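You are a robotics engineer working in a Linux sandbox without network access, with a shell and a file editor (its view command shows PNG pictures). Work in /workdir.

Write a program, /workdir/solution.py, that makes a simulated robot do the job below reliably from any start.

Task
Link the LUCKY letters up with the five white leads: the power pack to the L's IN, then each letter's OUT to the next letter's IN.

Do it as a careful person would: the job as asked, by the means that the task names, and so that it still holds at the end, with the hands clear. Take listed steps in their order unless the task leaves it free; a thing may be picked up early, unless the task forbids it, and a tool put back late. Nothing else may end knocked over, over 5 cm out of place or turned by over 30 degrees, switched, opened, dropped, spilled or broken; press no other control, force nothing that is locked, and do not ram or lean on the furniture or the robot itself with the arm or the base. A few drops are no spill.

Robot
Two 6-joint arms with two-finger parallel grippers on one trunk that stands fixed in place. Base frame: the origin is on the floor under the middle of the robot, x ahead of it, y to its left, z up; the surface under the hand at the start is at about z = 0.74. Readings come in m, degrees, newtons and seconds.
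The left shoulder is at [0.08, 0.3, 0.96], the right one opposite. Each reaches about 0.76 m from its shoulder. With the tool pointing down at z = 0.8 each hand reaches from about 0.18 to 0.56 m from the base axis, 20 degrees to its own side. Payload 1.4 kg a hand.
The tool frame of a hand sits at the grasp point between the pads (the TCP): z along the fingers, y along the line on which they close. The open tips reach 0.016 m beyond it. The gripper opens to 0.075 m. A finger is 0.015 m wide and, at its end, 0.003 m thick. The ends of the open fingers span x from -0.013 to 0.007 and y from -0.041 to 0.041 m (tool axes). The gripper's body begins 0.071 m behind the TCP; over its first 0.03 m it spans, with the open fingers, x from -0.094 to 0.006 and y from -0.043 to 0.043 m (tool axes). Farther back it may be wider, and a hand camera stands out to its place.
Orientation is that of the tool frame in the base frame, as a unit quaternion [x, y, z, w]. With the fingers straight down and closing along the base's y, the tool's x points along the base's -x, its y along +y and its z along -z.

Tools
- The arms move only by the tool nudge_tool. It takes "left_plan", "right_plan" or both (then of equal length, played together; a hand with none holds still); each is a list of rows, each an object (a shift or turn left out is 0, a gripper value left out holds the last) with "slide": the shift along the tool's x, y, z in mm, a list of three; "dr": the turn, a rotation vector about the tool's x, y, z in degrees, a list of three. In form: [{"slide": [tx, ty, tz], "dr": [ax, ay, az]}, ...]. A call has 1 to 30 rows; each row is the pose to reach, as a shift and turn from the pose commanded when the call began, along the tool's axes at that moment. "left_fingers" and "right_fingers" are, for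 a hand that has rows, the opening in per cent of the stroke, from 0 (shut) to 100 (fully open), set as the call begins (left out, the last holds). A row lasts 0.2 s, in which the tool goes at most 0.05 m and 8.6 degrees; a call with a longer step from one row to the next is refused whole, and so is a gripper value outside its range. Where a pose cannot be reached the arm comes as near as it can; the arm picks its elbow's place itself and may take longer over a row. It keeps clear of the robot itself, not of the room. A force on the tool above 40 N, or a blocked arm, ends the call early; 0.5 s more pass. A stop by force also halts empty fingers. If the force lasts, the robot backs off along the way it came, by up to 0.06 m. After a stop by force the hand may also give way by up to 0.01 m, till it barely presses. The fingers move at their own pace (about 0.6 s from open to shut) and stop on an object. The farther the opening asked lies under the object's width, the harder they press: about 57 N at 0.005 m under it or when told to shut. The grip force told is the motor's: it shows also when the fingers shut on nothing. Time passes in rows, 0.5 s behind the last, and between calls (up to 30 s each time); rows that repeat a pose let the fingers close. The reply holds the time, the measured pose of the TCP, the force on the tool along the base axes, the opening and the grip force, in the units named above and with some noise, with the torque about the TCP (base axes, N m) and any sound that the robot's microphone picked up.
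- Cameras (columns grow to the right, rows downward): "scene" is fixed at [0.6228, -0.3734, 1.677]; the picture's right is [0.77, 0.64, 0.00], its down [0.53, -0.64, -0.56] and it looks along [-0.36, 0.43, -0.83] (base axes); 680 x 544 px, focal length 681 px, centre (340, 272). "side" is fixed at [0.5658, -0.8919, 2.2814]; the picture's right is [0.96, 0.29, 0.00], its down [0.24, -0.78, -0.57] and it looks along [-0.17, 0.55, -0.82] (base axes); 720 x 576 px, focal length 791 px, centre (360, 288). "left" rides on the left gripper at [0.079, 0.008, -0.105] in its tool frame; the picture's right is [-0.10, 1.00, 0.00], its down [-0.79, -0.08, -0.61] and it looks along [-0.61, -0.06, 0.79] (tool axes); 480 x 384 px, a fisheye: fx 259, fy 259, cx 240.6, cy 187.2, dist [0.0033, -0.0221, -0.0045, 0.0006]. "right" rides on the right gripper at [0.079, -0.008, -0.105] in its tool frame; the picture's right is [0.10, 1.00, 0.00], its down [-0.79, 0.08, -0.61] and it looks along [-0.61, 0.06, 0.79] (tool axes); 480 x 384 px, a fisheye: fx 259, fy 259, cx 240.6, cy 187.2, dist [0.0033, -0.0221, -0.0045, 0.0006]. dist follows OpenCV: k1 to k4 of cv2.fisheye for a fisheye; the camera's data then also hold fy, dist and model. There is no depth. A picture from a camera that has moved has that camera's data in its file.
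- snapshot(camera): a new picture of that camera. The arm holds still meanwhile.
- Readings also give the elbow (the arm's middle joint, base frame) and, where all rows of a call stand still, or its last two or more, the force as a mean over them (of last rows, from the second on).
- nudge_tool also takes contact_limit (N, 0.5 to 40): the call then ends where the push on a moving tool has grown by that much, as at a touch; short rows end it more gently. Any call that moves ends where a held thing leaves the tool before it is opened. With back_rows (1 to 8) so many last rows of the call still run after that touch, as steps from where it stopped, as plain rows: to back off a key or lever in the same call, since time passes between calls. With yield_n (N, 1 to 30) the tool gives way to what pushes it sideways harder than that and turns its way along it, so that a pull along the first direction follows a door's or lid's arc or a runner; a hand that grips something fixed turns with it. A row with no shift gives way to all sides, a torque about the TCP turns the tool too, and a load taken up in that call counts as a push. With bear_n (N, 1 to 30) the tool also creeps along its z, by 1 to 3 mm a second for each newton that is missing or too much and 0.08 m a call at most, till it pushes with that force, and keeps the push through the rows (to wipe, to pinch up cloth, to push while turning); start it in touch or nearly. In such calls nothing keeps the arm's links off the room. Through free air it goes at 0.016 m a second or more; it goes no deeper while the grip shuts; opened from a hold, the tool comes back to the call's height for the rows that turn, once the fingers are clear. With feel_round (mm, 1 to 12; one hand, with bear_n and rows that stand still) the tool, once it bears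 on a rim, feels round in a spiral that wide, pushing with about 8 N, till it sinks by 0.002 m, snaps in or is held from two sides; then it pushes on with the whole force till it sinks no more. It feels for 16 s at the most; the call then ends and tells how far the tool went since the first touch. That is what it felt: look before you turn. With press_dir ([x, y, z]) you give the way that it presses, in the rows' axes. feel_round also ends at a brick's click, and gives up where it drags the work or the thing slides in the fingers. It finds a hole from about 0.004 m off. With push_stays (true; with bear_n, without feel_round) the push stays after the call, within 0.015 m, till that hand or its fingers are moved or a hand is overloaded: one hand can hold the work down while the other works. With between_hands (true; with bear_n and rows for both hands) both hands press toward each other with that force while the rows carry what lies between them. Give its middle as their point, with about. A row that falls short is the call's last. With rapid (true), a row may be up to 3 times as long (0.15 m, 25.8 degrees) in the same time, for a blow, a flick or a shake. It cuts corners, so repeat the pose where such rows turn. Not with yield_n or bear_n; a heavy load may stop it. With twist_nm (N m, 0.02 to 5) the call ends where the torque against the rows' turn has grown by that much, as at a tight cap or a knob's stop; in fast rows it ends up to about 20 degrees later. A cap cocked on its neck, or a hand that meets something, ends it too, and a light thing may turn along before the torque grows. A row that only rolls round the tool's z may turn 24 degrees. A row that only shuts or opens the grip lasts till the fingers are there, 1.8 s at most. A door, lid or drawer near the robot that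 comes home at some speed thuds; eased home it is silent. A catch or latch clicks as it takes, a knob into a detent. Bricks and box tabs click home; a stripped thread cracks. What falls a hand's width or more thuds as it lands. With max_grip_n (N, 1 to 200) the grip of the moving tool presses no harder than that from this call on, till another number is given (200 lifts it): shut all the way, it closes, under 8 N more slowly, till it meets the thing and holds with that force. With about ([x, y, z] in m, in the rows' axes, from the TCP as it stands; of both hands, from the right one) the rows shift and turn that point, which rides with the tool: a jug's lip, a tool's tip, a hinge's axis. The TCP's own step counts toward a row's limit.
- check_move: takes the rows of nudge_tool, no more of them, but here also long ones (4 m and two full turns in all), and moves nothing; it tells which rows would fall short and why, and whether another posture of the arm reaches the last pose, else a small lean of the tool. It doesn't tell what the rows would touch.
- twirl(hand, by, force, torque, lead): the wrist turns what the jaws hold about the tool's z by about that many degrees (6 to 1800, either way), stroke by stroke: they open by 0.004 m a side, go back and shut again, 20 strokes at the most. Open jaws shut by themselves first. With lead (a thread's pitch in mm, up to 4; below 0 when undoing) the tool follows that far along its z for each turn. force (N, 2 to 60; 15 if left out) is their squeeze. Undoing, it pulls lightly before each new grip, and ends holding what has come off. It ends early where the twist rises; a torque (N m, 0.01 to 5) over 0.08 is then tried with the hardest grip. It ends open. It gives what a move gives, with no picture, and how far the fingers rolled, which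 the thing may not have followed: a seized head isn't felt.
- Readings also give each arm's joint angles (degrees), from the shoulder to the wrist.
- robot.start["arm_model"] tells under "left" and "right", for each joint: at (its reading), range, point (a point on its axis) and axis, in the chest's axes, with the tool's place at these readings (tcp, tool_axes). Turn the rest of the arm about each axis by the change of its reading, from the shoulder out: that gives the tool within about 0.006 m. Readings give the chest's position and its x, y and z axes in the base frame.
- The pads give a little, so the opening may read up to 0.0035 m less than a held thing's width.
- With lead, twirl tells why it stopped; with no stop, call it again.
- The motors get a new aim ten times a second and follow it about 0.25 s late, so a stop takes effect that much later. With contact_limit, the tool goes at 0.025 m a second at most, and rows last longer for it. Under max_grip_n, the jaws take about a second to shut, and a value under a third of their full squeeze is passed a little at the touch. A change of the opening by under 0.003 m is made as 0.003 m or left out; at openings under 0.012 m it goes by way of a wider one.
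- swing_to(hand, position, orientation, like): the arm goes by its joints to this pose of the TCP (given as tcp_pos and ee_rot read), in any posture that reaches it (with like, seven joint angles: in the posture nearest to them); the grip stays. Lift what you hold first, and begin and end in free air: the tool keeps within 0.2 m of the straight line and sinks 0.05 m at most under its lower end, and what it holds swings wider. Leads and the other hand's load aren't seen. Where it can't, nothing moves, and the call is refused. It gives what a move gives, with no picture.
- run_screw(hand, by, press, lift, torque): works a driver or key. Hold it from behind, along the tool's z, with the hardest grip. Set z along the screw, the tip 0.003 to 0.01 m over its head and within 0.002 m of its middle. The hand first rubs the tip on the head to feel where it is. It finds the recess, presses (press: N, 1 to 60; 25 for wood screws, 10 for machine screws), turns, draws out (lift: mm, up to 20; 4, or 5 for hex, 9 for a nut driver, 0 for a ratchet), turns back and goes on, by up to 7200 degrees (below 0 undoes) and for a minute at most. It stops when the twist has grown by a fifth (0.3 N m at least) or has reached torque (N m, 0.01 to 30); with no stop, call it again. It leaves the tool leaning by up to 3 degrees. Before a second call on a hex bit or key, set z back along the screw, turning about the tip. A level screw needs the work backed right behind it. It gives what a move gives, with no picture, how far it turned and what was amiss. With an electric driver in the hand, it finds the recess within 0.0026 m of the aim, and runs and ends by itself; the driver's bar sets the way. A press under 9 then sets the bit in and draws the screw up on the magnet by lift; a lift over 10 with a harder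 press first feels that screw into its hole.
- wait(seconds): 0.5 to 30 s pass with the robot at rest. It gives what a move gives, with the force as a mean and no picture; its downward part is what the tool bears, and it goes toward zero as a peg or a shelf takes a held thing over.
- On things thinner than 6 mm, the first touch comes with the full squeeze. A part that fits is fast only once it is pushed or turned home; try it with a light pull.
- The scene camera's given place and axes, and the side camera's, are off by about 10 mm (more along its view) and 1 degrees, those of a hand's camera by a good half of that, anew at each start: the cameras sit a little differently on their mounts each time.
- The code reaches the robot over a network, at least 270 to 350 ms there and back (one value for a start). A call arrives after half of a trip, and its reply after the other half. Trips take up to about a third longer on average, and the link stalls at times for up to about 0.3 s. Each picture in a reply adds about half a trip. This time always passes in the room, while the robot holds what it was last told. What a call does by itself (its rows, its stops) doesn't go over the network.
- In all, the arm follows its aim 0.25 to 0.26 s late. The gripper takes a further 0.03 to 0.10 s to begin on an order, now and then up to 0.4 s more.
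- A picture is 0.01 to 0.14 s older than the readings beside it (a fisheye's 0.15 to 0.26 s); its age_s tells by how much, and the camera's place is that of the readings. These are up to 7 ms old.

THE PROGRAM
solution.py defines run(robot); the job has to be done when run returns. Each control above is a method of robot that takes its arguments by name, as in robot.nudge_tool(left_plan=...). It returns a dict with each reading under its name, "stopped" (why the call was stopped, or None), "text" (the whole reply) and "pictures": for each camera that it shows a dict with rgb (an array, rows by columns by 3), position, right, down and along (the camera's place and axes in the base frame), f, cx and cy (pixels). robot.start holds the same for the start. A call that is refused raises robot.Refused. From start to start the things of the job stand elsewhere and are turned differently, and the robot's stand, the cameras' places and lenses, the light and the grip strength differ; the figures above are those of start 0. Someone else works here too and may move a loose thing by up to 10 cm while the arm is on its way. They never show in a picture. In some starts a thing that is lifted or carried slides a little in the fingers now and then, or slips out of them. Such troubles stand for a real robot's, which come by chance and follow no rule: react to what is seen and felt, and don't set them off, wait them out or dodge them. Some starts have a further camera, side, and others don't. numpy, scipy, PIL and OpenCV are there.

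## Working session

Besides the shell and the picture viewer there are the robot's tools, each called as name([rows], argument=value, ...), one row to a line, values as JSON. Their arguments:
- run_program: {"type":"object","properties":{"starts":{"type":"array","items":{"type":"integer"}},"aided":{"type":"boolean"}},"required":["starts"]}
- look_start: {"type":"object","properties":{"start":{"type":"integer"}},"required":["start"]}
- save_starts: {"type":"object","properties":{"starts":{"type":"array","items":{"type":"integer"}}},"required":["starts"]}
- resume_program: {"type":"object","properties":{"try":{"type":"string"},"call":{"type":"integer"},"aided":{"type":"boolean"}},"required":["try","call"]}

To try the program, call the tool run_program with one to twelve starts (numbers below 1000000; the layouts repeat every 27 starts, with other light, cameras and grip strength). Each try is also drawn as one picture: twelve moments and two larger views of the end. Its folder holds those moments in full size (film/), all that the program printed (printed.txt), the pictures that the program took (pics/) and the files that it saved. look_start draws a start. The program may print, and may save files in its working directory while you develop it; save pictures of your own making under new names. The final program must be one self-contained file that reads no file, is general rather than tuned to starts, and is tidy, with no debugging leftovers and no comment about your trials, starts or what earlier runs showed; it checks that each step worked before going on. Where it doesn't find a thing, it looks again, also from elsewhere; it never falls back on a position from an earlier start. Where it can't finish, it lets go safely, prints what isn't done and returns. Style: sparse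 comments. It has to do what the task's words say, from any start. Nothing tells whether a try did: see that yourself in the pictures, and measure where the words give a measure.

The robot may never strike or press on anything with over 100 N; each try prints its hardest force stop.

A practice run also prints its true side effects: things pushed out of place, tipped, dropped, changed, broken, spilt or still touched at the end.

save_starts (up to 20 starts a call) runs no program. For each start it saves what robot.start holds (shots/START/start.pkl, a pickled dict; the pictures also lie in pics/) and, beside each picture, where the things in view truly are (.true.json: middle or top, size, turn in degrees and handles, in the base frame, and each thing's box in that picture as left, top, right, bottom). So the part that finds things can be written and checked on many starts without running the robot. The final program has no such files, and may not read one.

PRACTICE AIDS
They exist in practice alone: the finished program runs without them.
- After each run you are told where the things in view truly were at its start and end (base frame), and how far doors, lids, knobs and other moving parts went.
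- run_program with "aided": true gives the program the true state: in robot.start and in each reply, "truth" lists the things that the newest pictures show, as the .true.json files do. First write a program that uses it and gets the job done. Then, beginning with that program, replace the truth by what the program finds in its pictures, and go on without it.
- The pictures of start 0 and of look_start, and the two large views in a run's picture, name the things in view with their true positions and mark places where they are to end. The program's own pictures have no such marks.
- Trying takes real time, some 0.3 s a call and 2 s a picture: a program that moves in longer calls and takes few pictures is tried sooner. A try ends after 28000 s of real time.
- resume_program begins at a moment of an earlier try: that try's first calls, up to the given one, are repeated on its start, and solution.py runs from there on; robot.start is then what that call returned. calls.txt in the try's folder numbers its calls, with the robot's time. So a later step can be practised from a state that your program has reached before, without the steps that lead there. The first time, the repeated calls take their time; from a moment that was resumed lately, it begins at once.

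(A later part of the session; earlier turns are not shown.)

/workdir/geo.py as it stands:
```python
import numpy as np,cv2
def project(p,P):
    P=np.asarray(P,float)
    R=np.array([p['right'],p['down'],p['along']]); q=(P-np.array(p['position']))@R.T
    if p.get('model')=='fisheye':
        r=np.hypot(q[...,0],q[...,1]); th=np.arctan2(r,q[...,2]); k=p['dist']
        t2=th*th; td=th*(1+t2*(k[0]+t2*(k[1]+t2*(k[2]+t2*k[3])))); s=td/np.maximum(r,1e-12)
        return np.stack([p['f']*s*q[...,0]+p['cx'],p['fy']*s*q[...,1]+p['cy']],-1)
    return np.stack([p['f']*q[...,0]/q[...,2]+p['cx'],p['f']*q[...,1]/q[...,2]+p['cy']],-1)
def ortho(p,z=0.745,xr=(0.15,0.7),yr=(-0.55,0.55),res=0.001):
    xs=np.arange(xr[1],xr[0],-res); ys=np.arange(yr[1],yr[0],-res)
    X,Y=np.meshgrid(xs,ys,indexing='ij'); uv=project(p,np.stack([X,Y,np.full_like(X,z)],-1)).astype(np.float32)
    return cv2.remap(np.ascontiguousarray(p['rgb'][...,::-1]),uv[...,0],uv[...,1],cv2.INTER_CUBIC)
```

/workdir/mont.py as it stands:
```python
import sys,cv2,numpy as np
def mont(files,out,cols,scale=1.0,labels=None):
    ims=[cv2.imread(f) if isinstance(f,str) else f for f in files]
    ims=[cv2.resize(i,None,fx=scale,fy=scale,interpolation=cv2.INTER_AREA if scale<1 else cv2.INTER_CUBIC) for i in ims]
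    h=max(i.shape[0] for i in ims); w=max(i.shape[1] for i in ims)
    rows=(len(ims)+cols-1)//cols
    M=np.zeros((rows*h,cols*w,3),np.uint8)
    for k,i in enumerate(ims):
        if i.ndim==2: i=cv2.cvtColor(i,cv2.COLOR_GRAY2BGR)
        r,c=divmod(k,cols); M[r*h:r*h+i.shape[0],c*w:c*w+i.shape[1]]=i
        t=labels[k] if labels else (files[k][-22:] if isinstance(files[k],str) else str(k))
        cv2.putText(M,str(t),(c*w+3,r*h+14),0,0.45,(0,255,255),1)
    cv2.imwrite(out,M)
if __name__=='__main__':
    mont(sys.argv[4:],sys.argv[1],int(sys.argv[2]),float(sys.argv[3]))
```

```bash
cd /workdir; cat > mot.py <<'E'
import numpy as np,pickle
from scipy.spatial.transform import Rotation as Rot
np.set_printoptions(suppress=True,linewidth=200,precision=2)
LOG=[]
def dump(): pickle.dump(LOG,open('log.pkl','wb'))
JOINTS=[0,1,3,4,5,6]
FRICTION=np.radians([0.25,1.15,0.7,0.62,0.65,0.56])
def rot(v):
    a=np.sqrt(v[0]*v[0]+v[1]*v[1]+v[2]*v[2])
    if a<1e-12: return np.eye(3)
    x,y,z=v[0]/a,v[1]/a,v[2]/a;K=np.array([[0,-z,y],[z,0,-x],[-y,x,0]])
    return np.eye(3)+np.sin(a)*K+(1-np.cos(a))*K@K
def log(R): return Rot.from_matrix(R).as_rotvec()
def tool(yaw,tilt): return rot([0,0,np.radians(yaw)])@rot([0,-np.radians(tilt),0])@np.diag([-1.,1,-1])
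class Chain:
    def __init__(s,m,chest):
        s.zero=np.radians(m['at'])[JOINTS];s.pt=np.array(m['point'])[JOINTS]+chest;a=np.array(m['axis'])[JOINTS];s.ax=a/np.linalg.norm(a,axis=1)[:,None]
        s.tcp=np.array(m['tcp'])+chest;s.R=Rot.from_matrix(np.array(m['tool_axes']).T).as_matrix();s.range=np.radians(m['range'])[JOINTS]
    def fk(s,q,jac=False):
        R=np.eye(3);t=np.zeros(3);P=[];A=[]
        for pt,ax,a in zip(s.pt,s.ax,q-s.zero):
            P.append(R@pt+t);A.append(R@ax);r=rot(ax*a);t=t+R@(pt-r@pt);R=R@r
        p=R@s.tcp+t
        if jac: return p,R@s.R,np.r_[np.cross(A,p-np.array(P)).T,np.array(A).T]
        return p,R@s.R
    def ik(s,p,R,q,n=30):
        for _ in range(n):
            p0,R0,J=s.fk(q,True);e=np.r_[p-p0,log(R@R0.T)]
            if np.abs(e).max()<1e-6: break
            d=np.linalg.solve(J.T@J+1e-6*np.eye(6),J.T@e);q=q+d/max(1,np.abs(d).max()/0.3)
        return q
class Hand:
    def __init__(s,robot,h):
        s.robot=robot;s.h=h;s.ch=Chain(robot.start['arm_model'][h],np.array(robot.start['chest position']))
        s.read(robot.start);s.cp,s.cR=s.p,s.R;s.qc=s.q.copy();s.up=FRICTION.copy();s.dn=-FRICTION.copy()
    def read(s,r):
        h=s.h;s.r=r;s.p=np.array(r[h+'_tcp_pos']);s.R=Rot.from_quat(r[h+'_ee_rot']).as_matrix()
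        s.q=s.ch.ik(s.p,s.R,np.radians(r[h+'_joint angles'])[JOINTS],3);s.F=np.array(r[h+'_ft_force']);s.gap=r[h+'_finger_gap']
    def send(s,poses,fingers=None,tag='',**kw):
        rows=[{'slide':list(s.cR.T@(p-s.cp)*1000),'dr':list(np.degrees(log(s.cR.T@R)))} for p,R in poses]
        if fingers is not None: kw[s.h+'_fingers']=fingers
        r=s.robot.nudge_tool(**{s.h+'_plan':rows},**kw);q0=s.q;s.read(r)
        if r['stopped']: s.cp,s.cR=s.p,s.R;print('STOP',r['stopped'])
        else: s.cp,s.cR=poses[-1]
        s.qc=s.ch.ik(s.cp,s.cR,s.q);e=s.qc-s.q;d=s.q-q0
        s.moved=d
        LOG.append(dict(tag=tag,h=s.h,q=s.q,qc=s.qc,r={k:v for k,v in r.items() if k!='pictures'}))
        return r
    def learn(s):
        e=s.qc-s.q;d=s.moved;t=np.radians(0.12)
        s.up=np.where(d>t,e,np.maximum(s.up,e));s.dn=np.where(d<-t,e,np.minimum(s.dn,e))
        s.dn=np.where(d>t,np.minimum(s.dn,s.up-FRICTION),s.dn);s.up=np.where(d<-t,np.maximum(s.up,s.dn+FRICTION),s.up)
    def line(s,p,R,step=0.03,turn=6):
        w=log(s.cR.T@R);n=int(max(1,np.ceil(np.linalg.norm(p-s.cp)/step),np.ceil(np.degrees(np.linalg.norm(w))/turn)))
        return [(s.cp+(p-s.cp)*k/n,s.cR@rot(w*k/n)) for k in range(1,n+1)]
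    def go(s,p,R,step=0.03,hold=1,**kw):
        p=np.array(p,float);q=s.ch.ik(p,R,s.q);d=q-s.q
        s.up=FRICTION.copy();s.dn=-FRICTION.copy()
        poses=s.line(*s.ch.fk(q+FRICTION*np.clip(d/np.radians(.3),-1,1)),step)
        s.send(poses+poses[-1:]*hold,**kw);s.learn()
    def step(s,p,R,gain=1,dead=0.05,**kw):
        d=s.ch.ik(p,R,s.q)-s.q;t=np.radians(dead)
        e=np.where(d>t,s.up+gain*d,np.where(d<-t,s.dn+gain*d,np.clip(s.qc-s.q,.7*s.dn+.3*s.up,.3*s.dn+.7*s.up)))
        s.send(s.line(*s.ch.fk(s.q+e)),**kw);s.learn()
    def err(s,p,R): return np.r_[(s.p-p)*1000,np.degrees(log(s.R@R.T))]
    def snap(s,c=None):
        r=s.robot.snapshot(camera=c or s.h);LOG.append(dict(tag='snap',h=s.h,cam=c or s.h,q=s.q,qc=s.qc,gap=s.gap,r=r));return r['pictures'][c or s.h]
E
cat > solution.py <<'E'
import sys; sys.path.insert(0,'/workdir')
from mot import *
def run(robot):
    LOG.append(dict(tag='start',r=robot.start))
    f=open('out.txt','w');P=lambda *a:print(*a,file=f)
    A=Hand(robot,'left');R=tool(0,42)
    A.go([0.36,0.2,0.85],R,fingers=0,hold=3)
    for p in([0.40,0.15,0.80],[0.402,0.148,0.801],[0.405,0.149,0.799],[0.42,0.05,0.80],[0.425,0.05,0.80],[0.43,0.05,0.80]):
        p=np.array(p)
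        if np.linalg.norm(p-A.p)>0.02: A.go(p,R);P('go',A.err(p,R))
        for k in range(6):
            A.step(p,R,gain=.8);P('  ',A.err(p,R),np.degrees(A.moved),np.degrees(A.qc-A.q))
    A.go([0.41,0.135,0.80],R);A.go([0.42,0.135,0.785],R)
    for k in range(16):
        A.send([(A.cp+[0.005,0,0],A.cR)]*2,tag='push');P('push',A.p*1000,np.degrees(log(A.R@R.T)),A.F,A.r['left_wrist_torque'],np.degrees(A.qc-A.q))
        if k%4==3:A.snap()
        if A.F[0]<-28: break
    A.go([0.40,0.135,0.80],R)
    dump();f.close()
E
```

```text
(no output)
```

run_program(starts=[0])

```text
start 0: the program ran to its end; ended at 65 s after 57 calls; force stops 0; side effects: none; picture: runs/007_start0/film.png
truly, at the start (base frame, m): link lead middle [0.304, 0.309, 0.743]; barrel plug middle [0.384, 0.342, 0.746], turned -83.0 degrees; barrel plug middle [0.389, 0.294, 0.746], turned -83.0 degrees; link lead middle [0.292, 0.221, 0.743]; barrel plug middle [0.377, 0.212, 0.746], turned -112.0 degrees; barrel plug middle [0.36, 0.168, 0.746], turned -112.0 degrees; link lead middle [0.24, 0.073, 0.743]; barrel plug middle [0.325, 0.088, 0.746], turned -96.0 degrees; barrel plug middle [0.32, 0.04, 0.746], turned -96.0 degrees; link lead middle [0.254, -0.11, 0.743]; barrel plug middle [0.312, -0.046, 0.746], turned -58.0 degrees; barrel plug middle [0.337, -0.086, 0.746], turned -58.0 degrees; link lead middle [0.249, -0.217, 0.743]; barrel plug middle [0.32, -0.169, 0.746], turned -72.0 degrees; barrel plug middle [0.335, -0.214, 0.746], turned -72.0 degrees; peg board middle [0.375, -0.475, 0.856], turned 0.0 degrees
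truly, at the end (base frame, m): link lead middle [0.304, 0.309, 0.743]; barrel plug middle [0.384, 0.342, 0.746], turned -83.0 degrees; barrel plug middle [0.389, 0.294, 0.746], turned -83.0 degrees; link lead middle [0.292, 0.221, 0.743]; barrel plug middle [0.377, 0.212, 0.746], turned -112.0 degrees; barrel plug middle [0.36, 0.168, 0.746], turned -112.0 degrees; link lead middle [0.24, 0.073, 0.743]; barrel plug middle [0.325, 0.088, 0.746], turned -96.0 degrees; barrel plug middle [0.32, 0.04, 0.746], turned -96.0 degrees; link lead middle [0.254, -0.11, 0.743]; barrel plug middle [0.312, -0.046, 0.746], turned -58.0 degrees; barrel plug middle [0.337, -0.086, 0.746], turned -58.0 degrees; link lead middle [0.249, -0.217, 0.743]; barrel plug middle [0.32, -0.169, 0.746], turned -72.0 degrees; barrel plug middle [0.335, -0.214, 0.746], turned -72.0 degrees; peg board middle [0.375, -0.475, 0.856], turned 0.0 degrees
```

```bash
cd /workdir; D=$(ls -d runs/* | tail -1); cat $D/out.txt
```

```text
go [-1.4   0.2  -2.7   0.04  0.42 -0.11]
   [ 3.5  -1.5   2.2  -0.3  -0.35  0.13] [-0.08 -0.31 -0.72  0.22  0.17  0.07] [ 0.19 -1.15 -0.14  0.47  0.86  0.14]
   [ 1.9  -0.5   2.   -0.11 -0.45 -0.04] [ 0.06 -0.25  0.53 -0.36  0.1  -0.24] [ 0.28 -0.96  0.67 -0.28  0.31 -0.39]
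   [-0.5   0.5  -0.9  -0.04  0.06  0.11] [-0.    0.26  0.25  0.05 -0.07  0.25] [ 0.13  0.64  0.49  0.61 -0.63  0.42]
   [-0.4   0.2   0.    0.04 -0.09 -0.11] [ 0.07 -0.17  0.05 -0.04  0.02 -0.22] [ 0.06 -0.86 -0.38  0.79 -0.22 -0.25]
   [-0.9   0.5  -0.6   0.    0.06  0.  ] [-0.03  0.05  0.03  0.07 -0.04  0.13] [ 0.09  0.66 -0.57  0.89 -0.16  0.39]
   [-2.    1.2  -1.4   0.26  0.53 -0.02] [-0.02  0.05 -0.17  0.64 -0.04 -0.03] [ 0.11  0.15 -0.59  0.37 -0.12  0.23]
   [-3.4   2.2  -1.7   0.26  0.53 -0.02] [ 0.11  0.02 -0.3   0.31  0.07  0.09] [ 0.31  0.82 -0.93 -0.14  0.92  0.41]
   [ 1.3   0.4   0.3   0.17 -0.09  0.19] [ 0.02  0.34 -0.78 -0.12  0.33  0.04] [ 0.35  0.64 -0.55 -0.85  0.66  0.17]
   [ 1.4   0.    0.7  -0.04 -0.45  0.11] [ 0.04 -0.12  0.35 -0.66 -0.03 -0.04] [ 0.13 -0.85  0.36 -0.3  -0.81  0.21]
   [ 1.4  -0.9   0.5  -0.32 -0.31 -0.12] [-0.06  0.04 -0.06 -0.01 -0.43 -0.04] [ 0.2  -0.44 -0.56  0.75 -0.55  0.25]
   [ 1.1  -0.7   0.5  -0.21 -0.2  -0.08] [ 0.02 -0.02 -0.07  0.24  0.07  0.03] [ 0.38 -0.87 -0.21  0.92  0.77  0.45]
   [-0.5  -0.3   0.    0.26 -0.09 -0.02] [ 0.28 -0.04  0.08  0.3   0.48  0.05] [ 0.15 -0.38 -0.3   0.85  0.4   0.44]
   [-2.6   0.1   0.7   0.    0.27  0.  ] [-0.51  0.26 -0.14  0.02 -0.61 -0.14] [-0.27  0.98 -0.74 -0.72 -0.42 -0.39]
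   [-2.   -0.3  -1.4  -0.15  0.27  0.07] [-0.04  0.52 -0.02 -0.54 -0.09  0.1 ] [-0.36  0.84 -0.94 -0.6  -0.09 -0.67]
   [ 1.1  -1.    1.   -0.11 -0.2  -0.04] [-0.06 -0.05 -0.43 -0.01  0.11 -0.32] [-0.39  0.38 -0.71 -0.15  0.37 -0.61]
   [ 0.    0.   -0.2   0.04  0.06 -0.11] [-0.07  0.06  0.14  0.05 -0.08 -0.12] [-0.36  0.27  0.36 -0.2   0.24 -0.18]
   [-0.5   0.2  -0.5  -0.11  0.06 -0.04] [-0.04 -0.05  0.2  -0.19 -0.08  0.11] [-0.19  0.32 -0.16  0.02  0.54  0.43]
   [-0.6  -0.7  -0.1   0.04  0.06 -0.11] [ 0.21 -0.   -0.17  0.26  0.19  0.03] [-0.01  0.32 -0.82  0.73  0.48  0.1 ]
go [-1.7  -1.5  -1.7  -0.2  -0.09 -0.44]
   [ 1.5  -0.6   1.9  -0.08  0.06  0.21] [-0.33 -0.1  -1.1   1.52  0.17  0.31] [-0.11 -1.11 -0.52  0.61  0.81  0.49]
   [-1.3   0.5  -0.1   0.32  0.31  0.12] [0.2  0.01 0.39 0.06 0.17 0.02] [ 0.01 -0.49  0.78 -1.23  0.21 -0.72]
   [ 0.1   0.5   0.    0.   -0.09  0.  ] [-0.15 -0.04  0.36 -0.95 -0.13 -0.27] [-0.17 -0.44  0.57 -0.87 -0.65 -0.6 ]
   [-0.5   0.   -0.8   0.    0.06  0.  ] [ 0.08  0.13 -0.08  0.12 -0.04  0.13] [-0.18  0.99 -0.57  0.66 -0.35  0.42]
   [-0.1   1.1  -0.1   0.17  0.16  0.19] [-0.11 -0.07 -0.18  0.47  0.09  0.03] [ 0.01 -1.13 -0.45  0.27 -0.44 -0.68]
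   [-0.8   0.   -0.8   0.08 -0.09 -0.21] [ 0.17  0.    0.41 -0.78 -0.04 -0.28] [-0.04 -0.51  0.25 -0.39 -0.67 -0.48]
   [-1.9   1.1  -0.2  -0.17 -0.2  -0.19] [-0.56  0.15 -0.31 -0.28 -0.4  -0.42] [-0.2   1.31 -1.18  1.02 -0.52 -0.28]
   [-1.8   1.   -1.5   0.3   0.42 -0.13] [-0.01  0.48 -0.88  1.2  -0.02  0.08] [-0.12  1.17 -1.08  1.13  0.29  0.46]
   [-0.3   0.4   0.1   0.25  0.31 -0.02] [-0.05 -0.01 -0.41  0.33  0.07  0.03] [-0.07  0.49 -0.75 -0.08  0.31  0.48]
   [ 0.5  -0.6   0.5   0.04  0.06 -0.11] [ 0.02  0.02  0.03 -0.41 -0.03 -0.06] [-0.09  0.46  0.46 -0.83  0.09  0.31]
   [ 1.5  -1.8   1.8  -0.21 -0.31 -0.08] [ 0.06 -0.08 -0.01 -0.33  0.09  0.05] [-0.15 -1.11  0.7  -0.7   0.28  0.51]
   [ 0.9  -0.8   0.8  -0.17 -0.2  -0.19] [-0.09 -0.02  0.29 -0.23 -0.14 -0.15] [-0.16 -0.44  0.64  0.21  0.2   0.43]
   [-1.3  -1.   -0.2  -0.15 -0.2   0.07] [-0.21  0.56 -0.67  0.14  0.04  0.03] [-0.37  1.13 -0.87  1.09  0.04  0.19]
   [0.5  0.7  0.6  0.09 0.06 0.4 ] [-0.31  0.09 -0.6   0.86  0.03  0.02] [-0.26  1.11 -0.54  0.52 -0.15 -0.05]
   [-1.    1.   -0.3   0.28  0.27  0.23] [ 0.09 -0.01  0.15  0.11 -0.05 -0.08] [ 0.    0.46  0.7  -0.61 -0.28 -0.21]
   [-1.4   0.7  -0.4   0.32  0.42  0.12] [ 0.03  0.02 -0.09  0.2  -0.1  -0.03] [-0.07  0.43  0.89 -1.3  -0.32 -0.36]
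   [ 1.9  -0.7   1.1  -0.34 -0.45  0.24] [-0.12 -0.02  0.19 -1.28  0.06 -0.04] [-0.2   0.44  0.88 -1.29 -0.45 -0.47]
   [ 1.8  -2.    1.1  -0.47 -0.56 -0.06] [ 0.1   0.02  0.07 -0.33 -0.14 -0.16] [-0.01  0.43  0.38  0.03 -0.42 -0.42]
push [424.3 133.9 784.6] [-0.17 -0.09 -0.19] [-4.8  0.9  2.9] [0.04, -0.01, 0.11] [-0.38  1.13 -0.94 -0.2  -0.53 -0.58]
push [431.2 132.7 784.9] [-0.32 -0.45 -0.12] [-5.2  1.7  3.7] [0.04, -0.01, 0.07] [-0.42  0.9  -0.74  0.21 -0.64 -0.63]
push [438.3 132.1 786.2] [-0.47 -0.82 -0.06] [-5.7  0.9  2.7] [-0.01, -0.08, 0.09] [-0.37  0.87 -0.54  0.43 -0.68 -0.61]
push [442.6 131.4 786.5] [-0.58 -0.92 -0.1 ] [-4.1  2.1  2.5] [-0.03, -0.09, 0.06] [-0.49  1.   -0.76  0.64 -0.7  -0.71]
push [448.3 131.6 787.3] [-0.58 -1.07 -0.1 ] [-5.4  1.7  3.5] [-0.06, -0.14, 0.09] [-0.43  1.07 -0.75  0.72 -0.71 -0.61]
push [453.  132.  787.6] [-0.58 -0.92 -0.1 ] [-5.2  2.5  2.9] [-0.05, -0.08, 0.08] [-0.36  1.18 -0.74  0.48 -0.6  -0.61]
push [458.1 131.  787.6] [-0.58 -0.92 -0.1 ] [-5.4  2.8  2.1] [-0.02, -0.06, 0.05] [-0.48  1.09 -0.59  0.4  -0.68 -0.71]
push [458.5 131.6 786.9] [-0.24 -0.2  -0.34] [-9.5  2.   3.9] [-0.05, -0.64, 0.11] [-0.67  1.49 -1.   -0.38 -0.61 -0.69]
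push [457.8 132.6 786.6] [ 0.23  0.63 -0.28] [-17.2   2.8   7. ] [0.02, -1.52, 0.19] [-0.96  2.05 -1.47 -1.5  -0.86 -0.95]
push [456.8 133.8 786.1] [ 0.91  1.29 -0.14] [-20.8   3.5  10.3] [0.04, -2.02, 0.23] [-1.36  2.6  -2.11 -2.39 -1.43 -1.2 ]
push [456.3 135.4 785.5] [1.81 1.87 0.08] [-25.1   3.5  12.4] [0.05, -2.6, 0.27] [-1.77  3.04 -2.65 -3.26 -2.24 -1.38]
push [455.3 136.9 785.3] [2.6  2.59 0.26] [-28.7   4.5  13.9] [0.05, -3.12, 0.25] [-2.15  3.59 -3.2  -4.34 -2.88 -1.62]
```

```bash
cd /workdir; D=$(ls -d runs/* | tail -1); ls $D/film $D/pics; python3 mont.py v/a.png 2 1.3 $D/film/0[89]*.png $(ls $D/pics/*left.png | tail -2)
```

```text
runs/007_start0/film:
00_0s.png
01_6s.png
02_11s.png
03_22s.png
04_28s.png
05_33s.png
06_38s.png
07_43s.png
08_48s.png
09_59s.png
10_65s.png
11_65s.png

runs/007_start0/pics:
000_left.json
000_left.png
000_right.json
000_right.png
000_scene.json
000_scene.png
000_side.json
000_side.png
055_left.json
055_left.png
061_left.json
061_left.png
067_left.json
067_left.png
```

View /workdir/v/a.png

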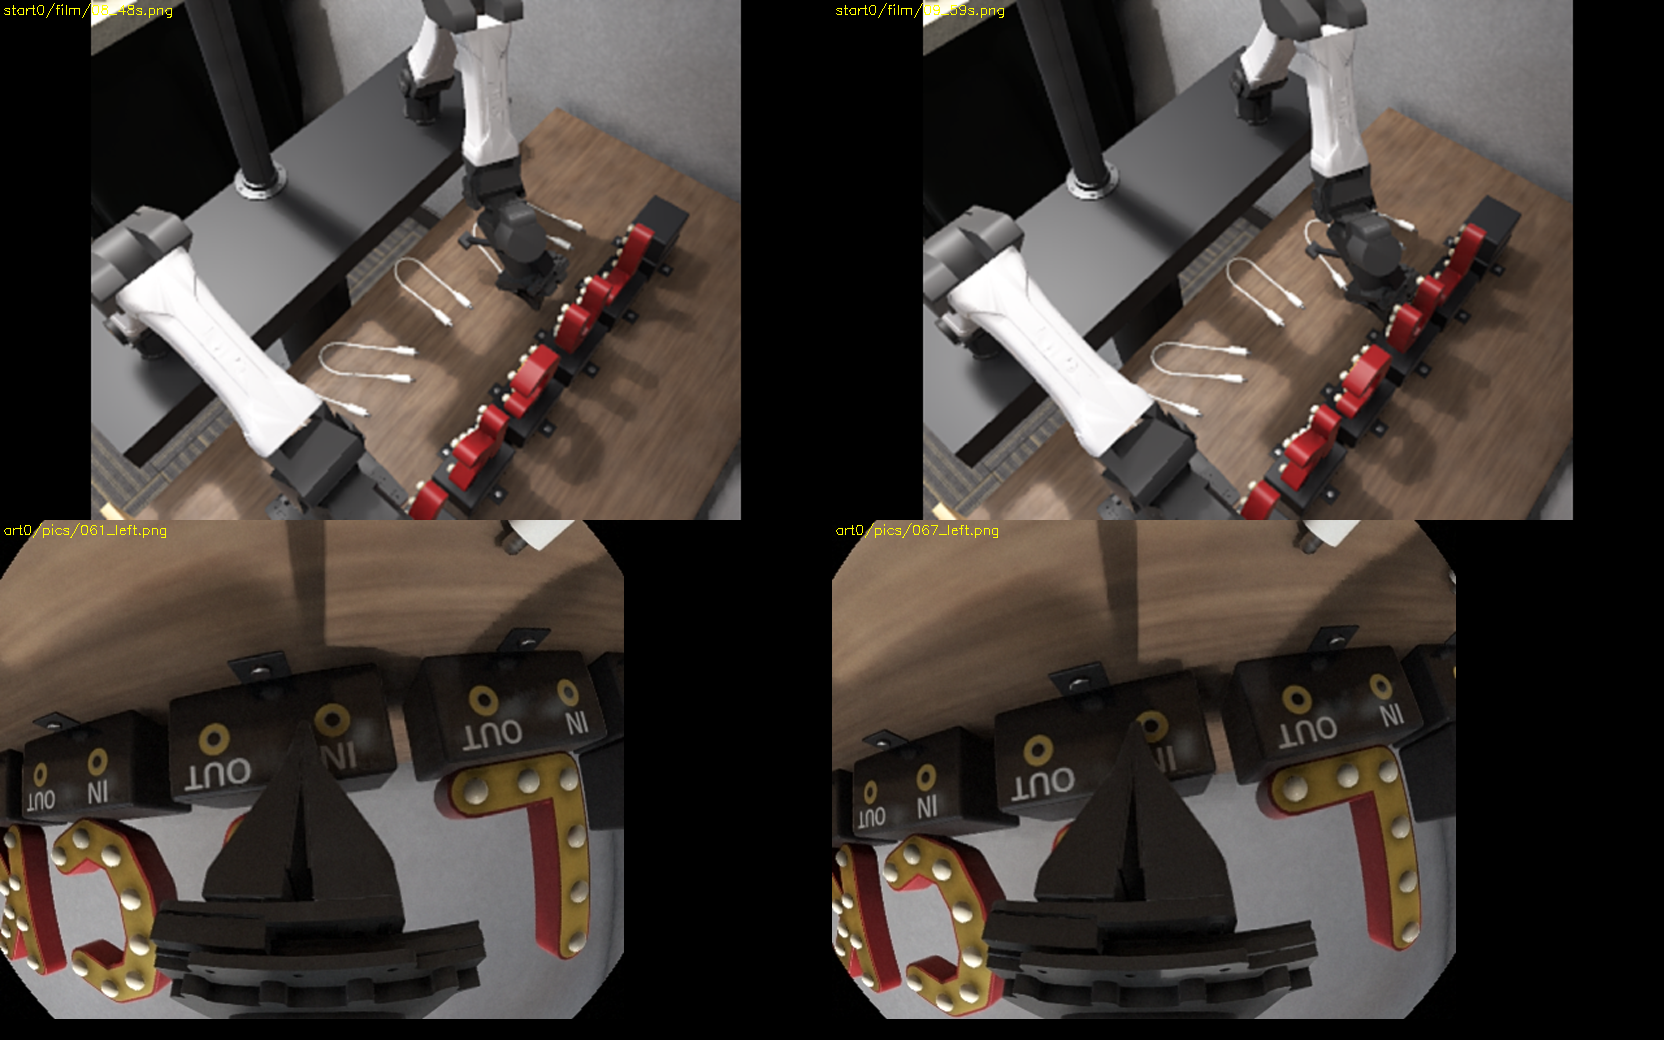

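```bash
cd /workdir; python3 - <<'E'
import pickle,json,glob
from geo import *
from mont import mont
ims=[];L=[]
for s in range(27):
    d=pickle.load(open(f'shots/{s}/start.pkl','rb'))
    pb=[t for f in glob.glob(f'shots/{s}/pics/*.true.json') for t in json.load(open(f))['things'] if t['name']=='peg board'][0]['centre']
    x0=pb[0]+.1;y0=pb[1]+.835
    res=.0016;ys=np.arange(y0+.09,y0-.71,-res);zs=np.arange(0.92,0.73,-res);Z,Y=np.meshgrid(zs,ys,indexing='ij');P=np.stack([np.full_like(Y,x0),Y,Z],-1)
    out=np.zeros(Y.shape+(3,),np.uint8);o=[]
    for c in('left','right'):
        p=d['pictures'][c];uv=project(p,P).astype(np.float32);o.append(cv2.remap(np.ascontiguousarray(p['rgb'][...,::-1]),uv[...,0],uv[...,1],cv2.INTER_CUBIC))
    a=np.where((np.abs(Y-.3)<.17)[...,None]|(Y<-.0)[...,None]&(Y>-.17)[...,None],o[0],o[1]); a=np.where((Y>.1)[...,None],o[0],a)
    a=np.where(((Y>.2)|((Y<0)&(Y>-.0)))[...,None],o[0],np.where((Y>0)[...,None],o[0],o[1]))
    ims.append((255*(a/255.)**.7).astype(np.uint8));L.append(s)
mont(ims,'v/a.png',3,1.2,L)
E
```

```text
(no output)
```

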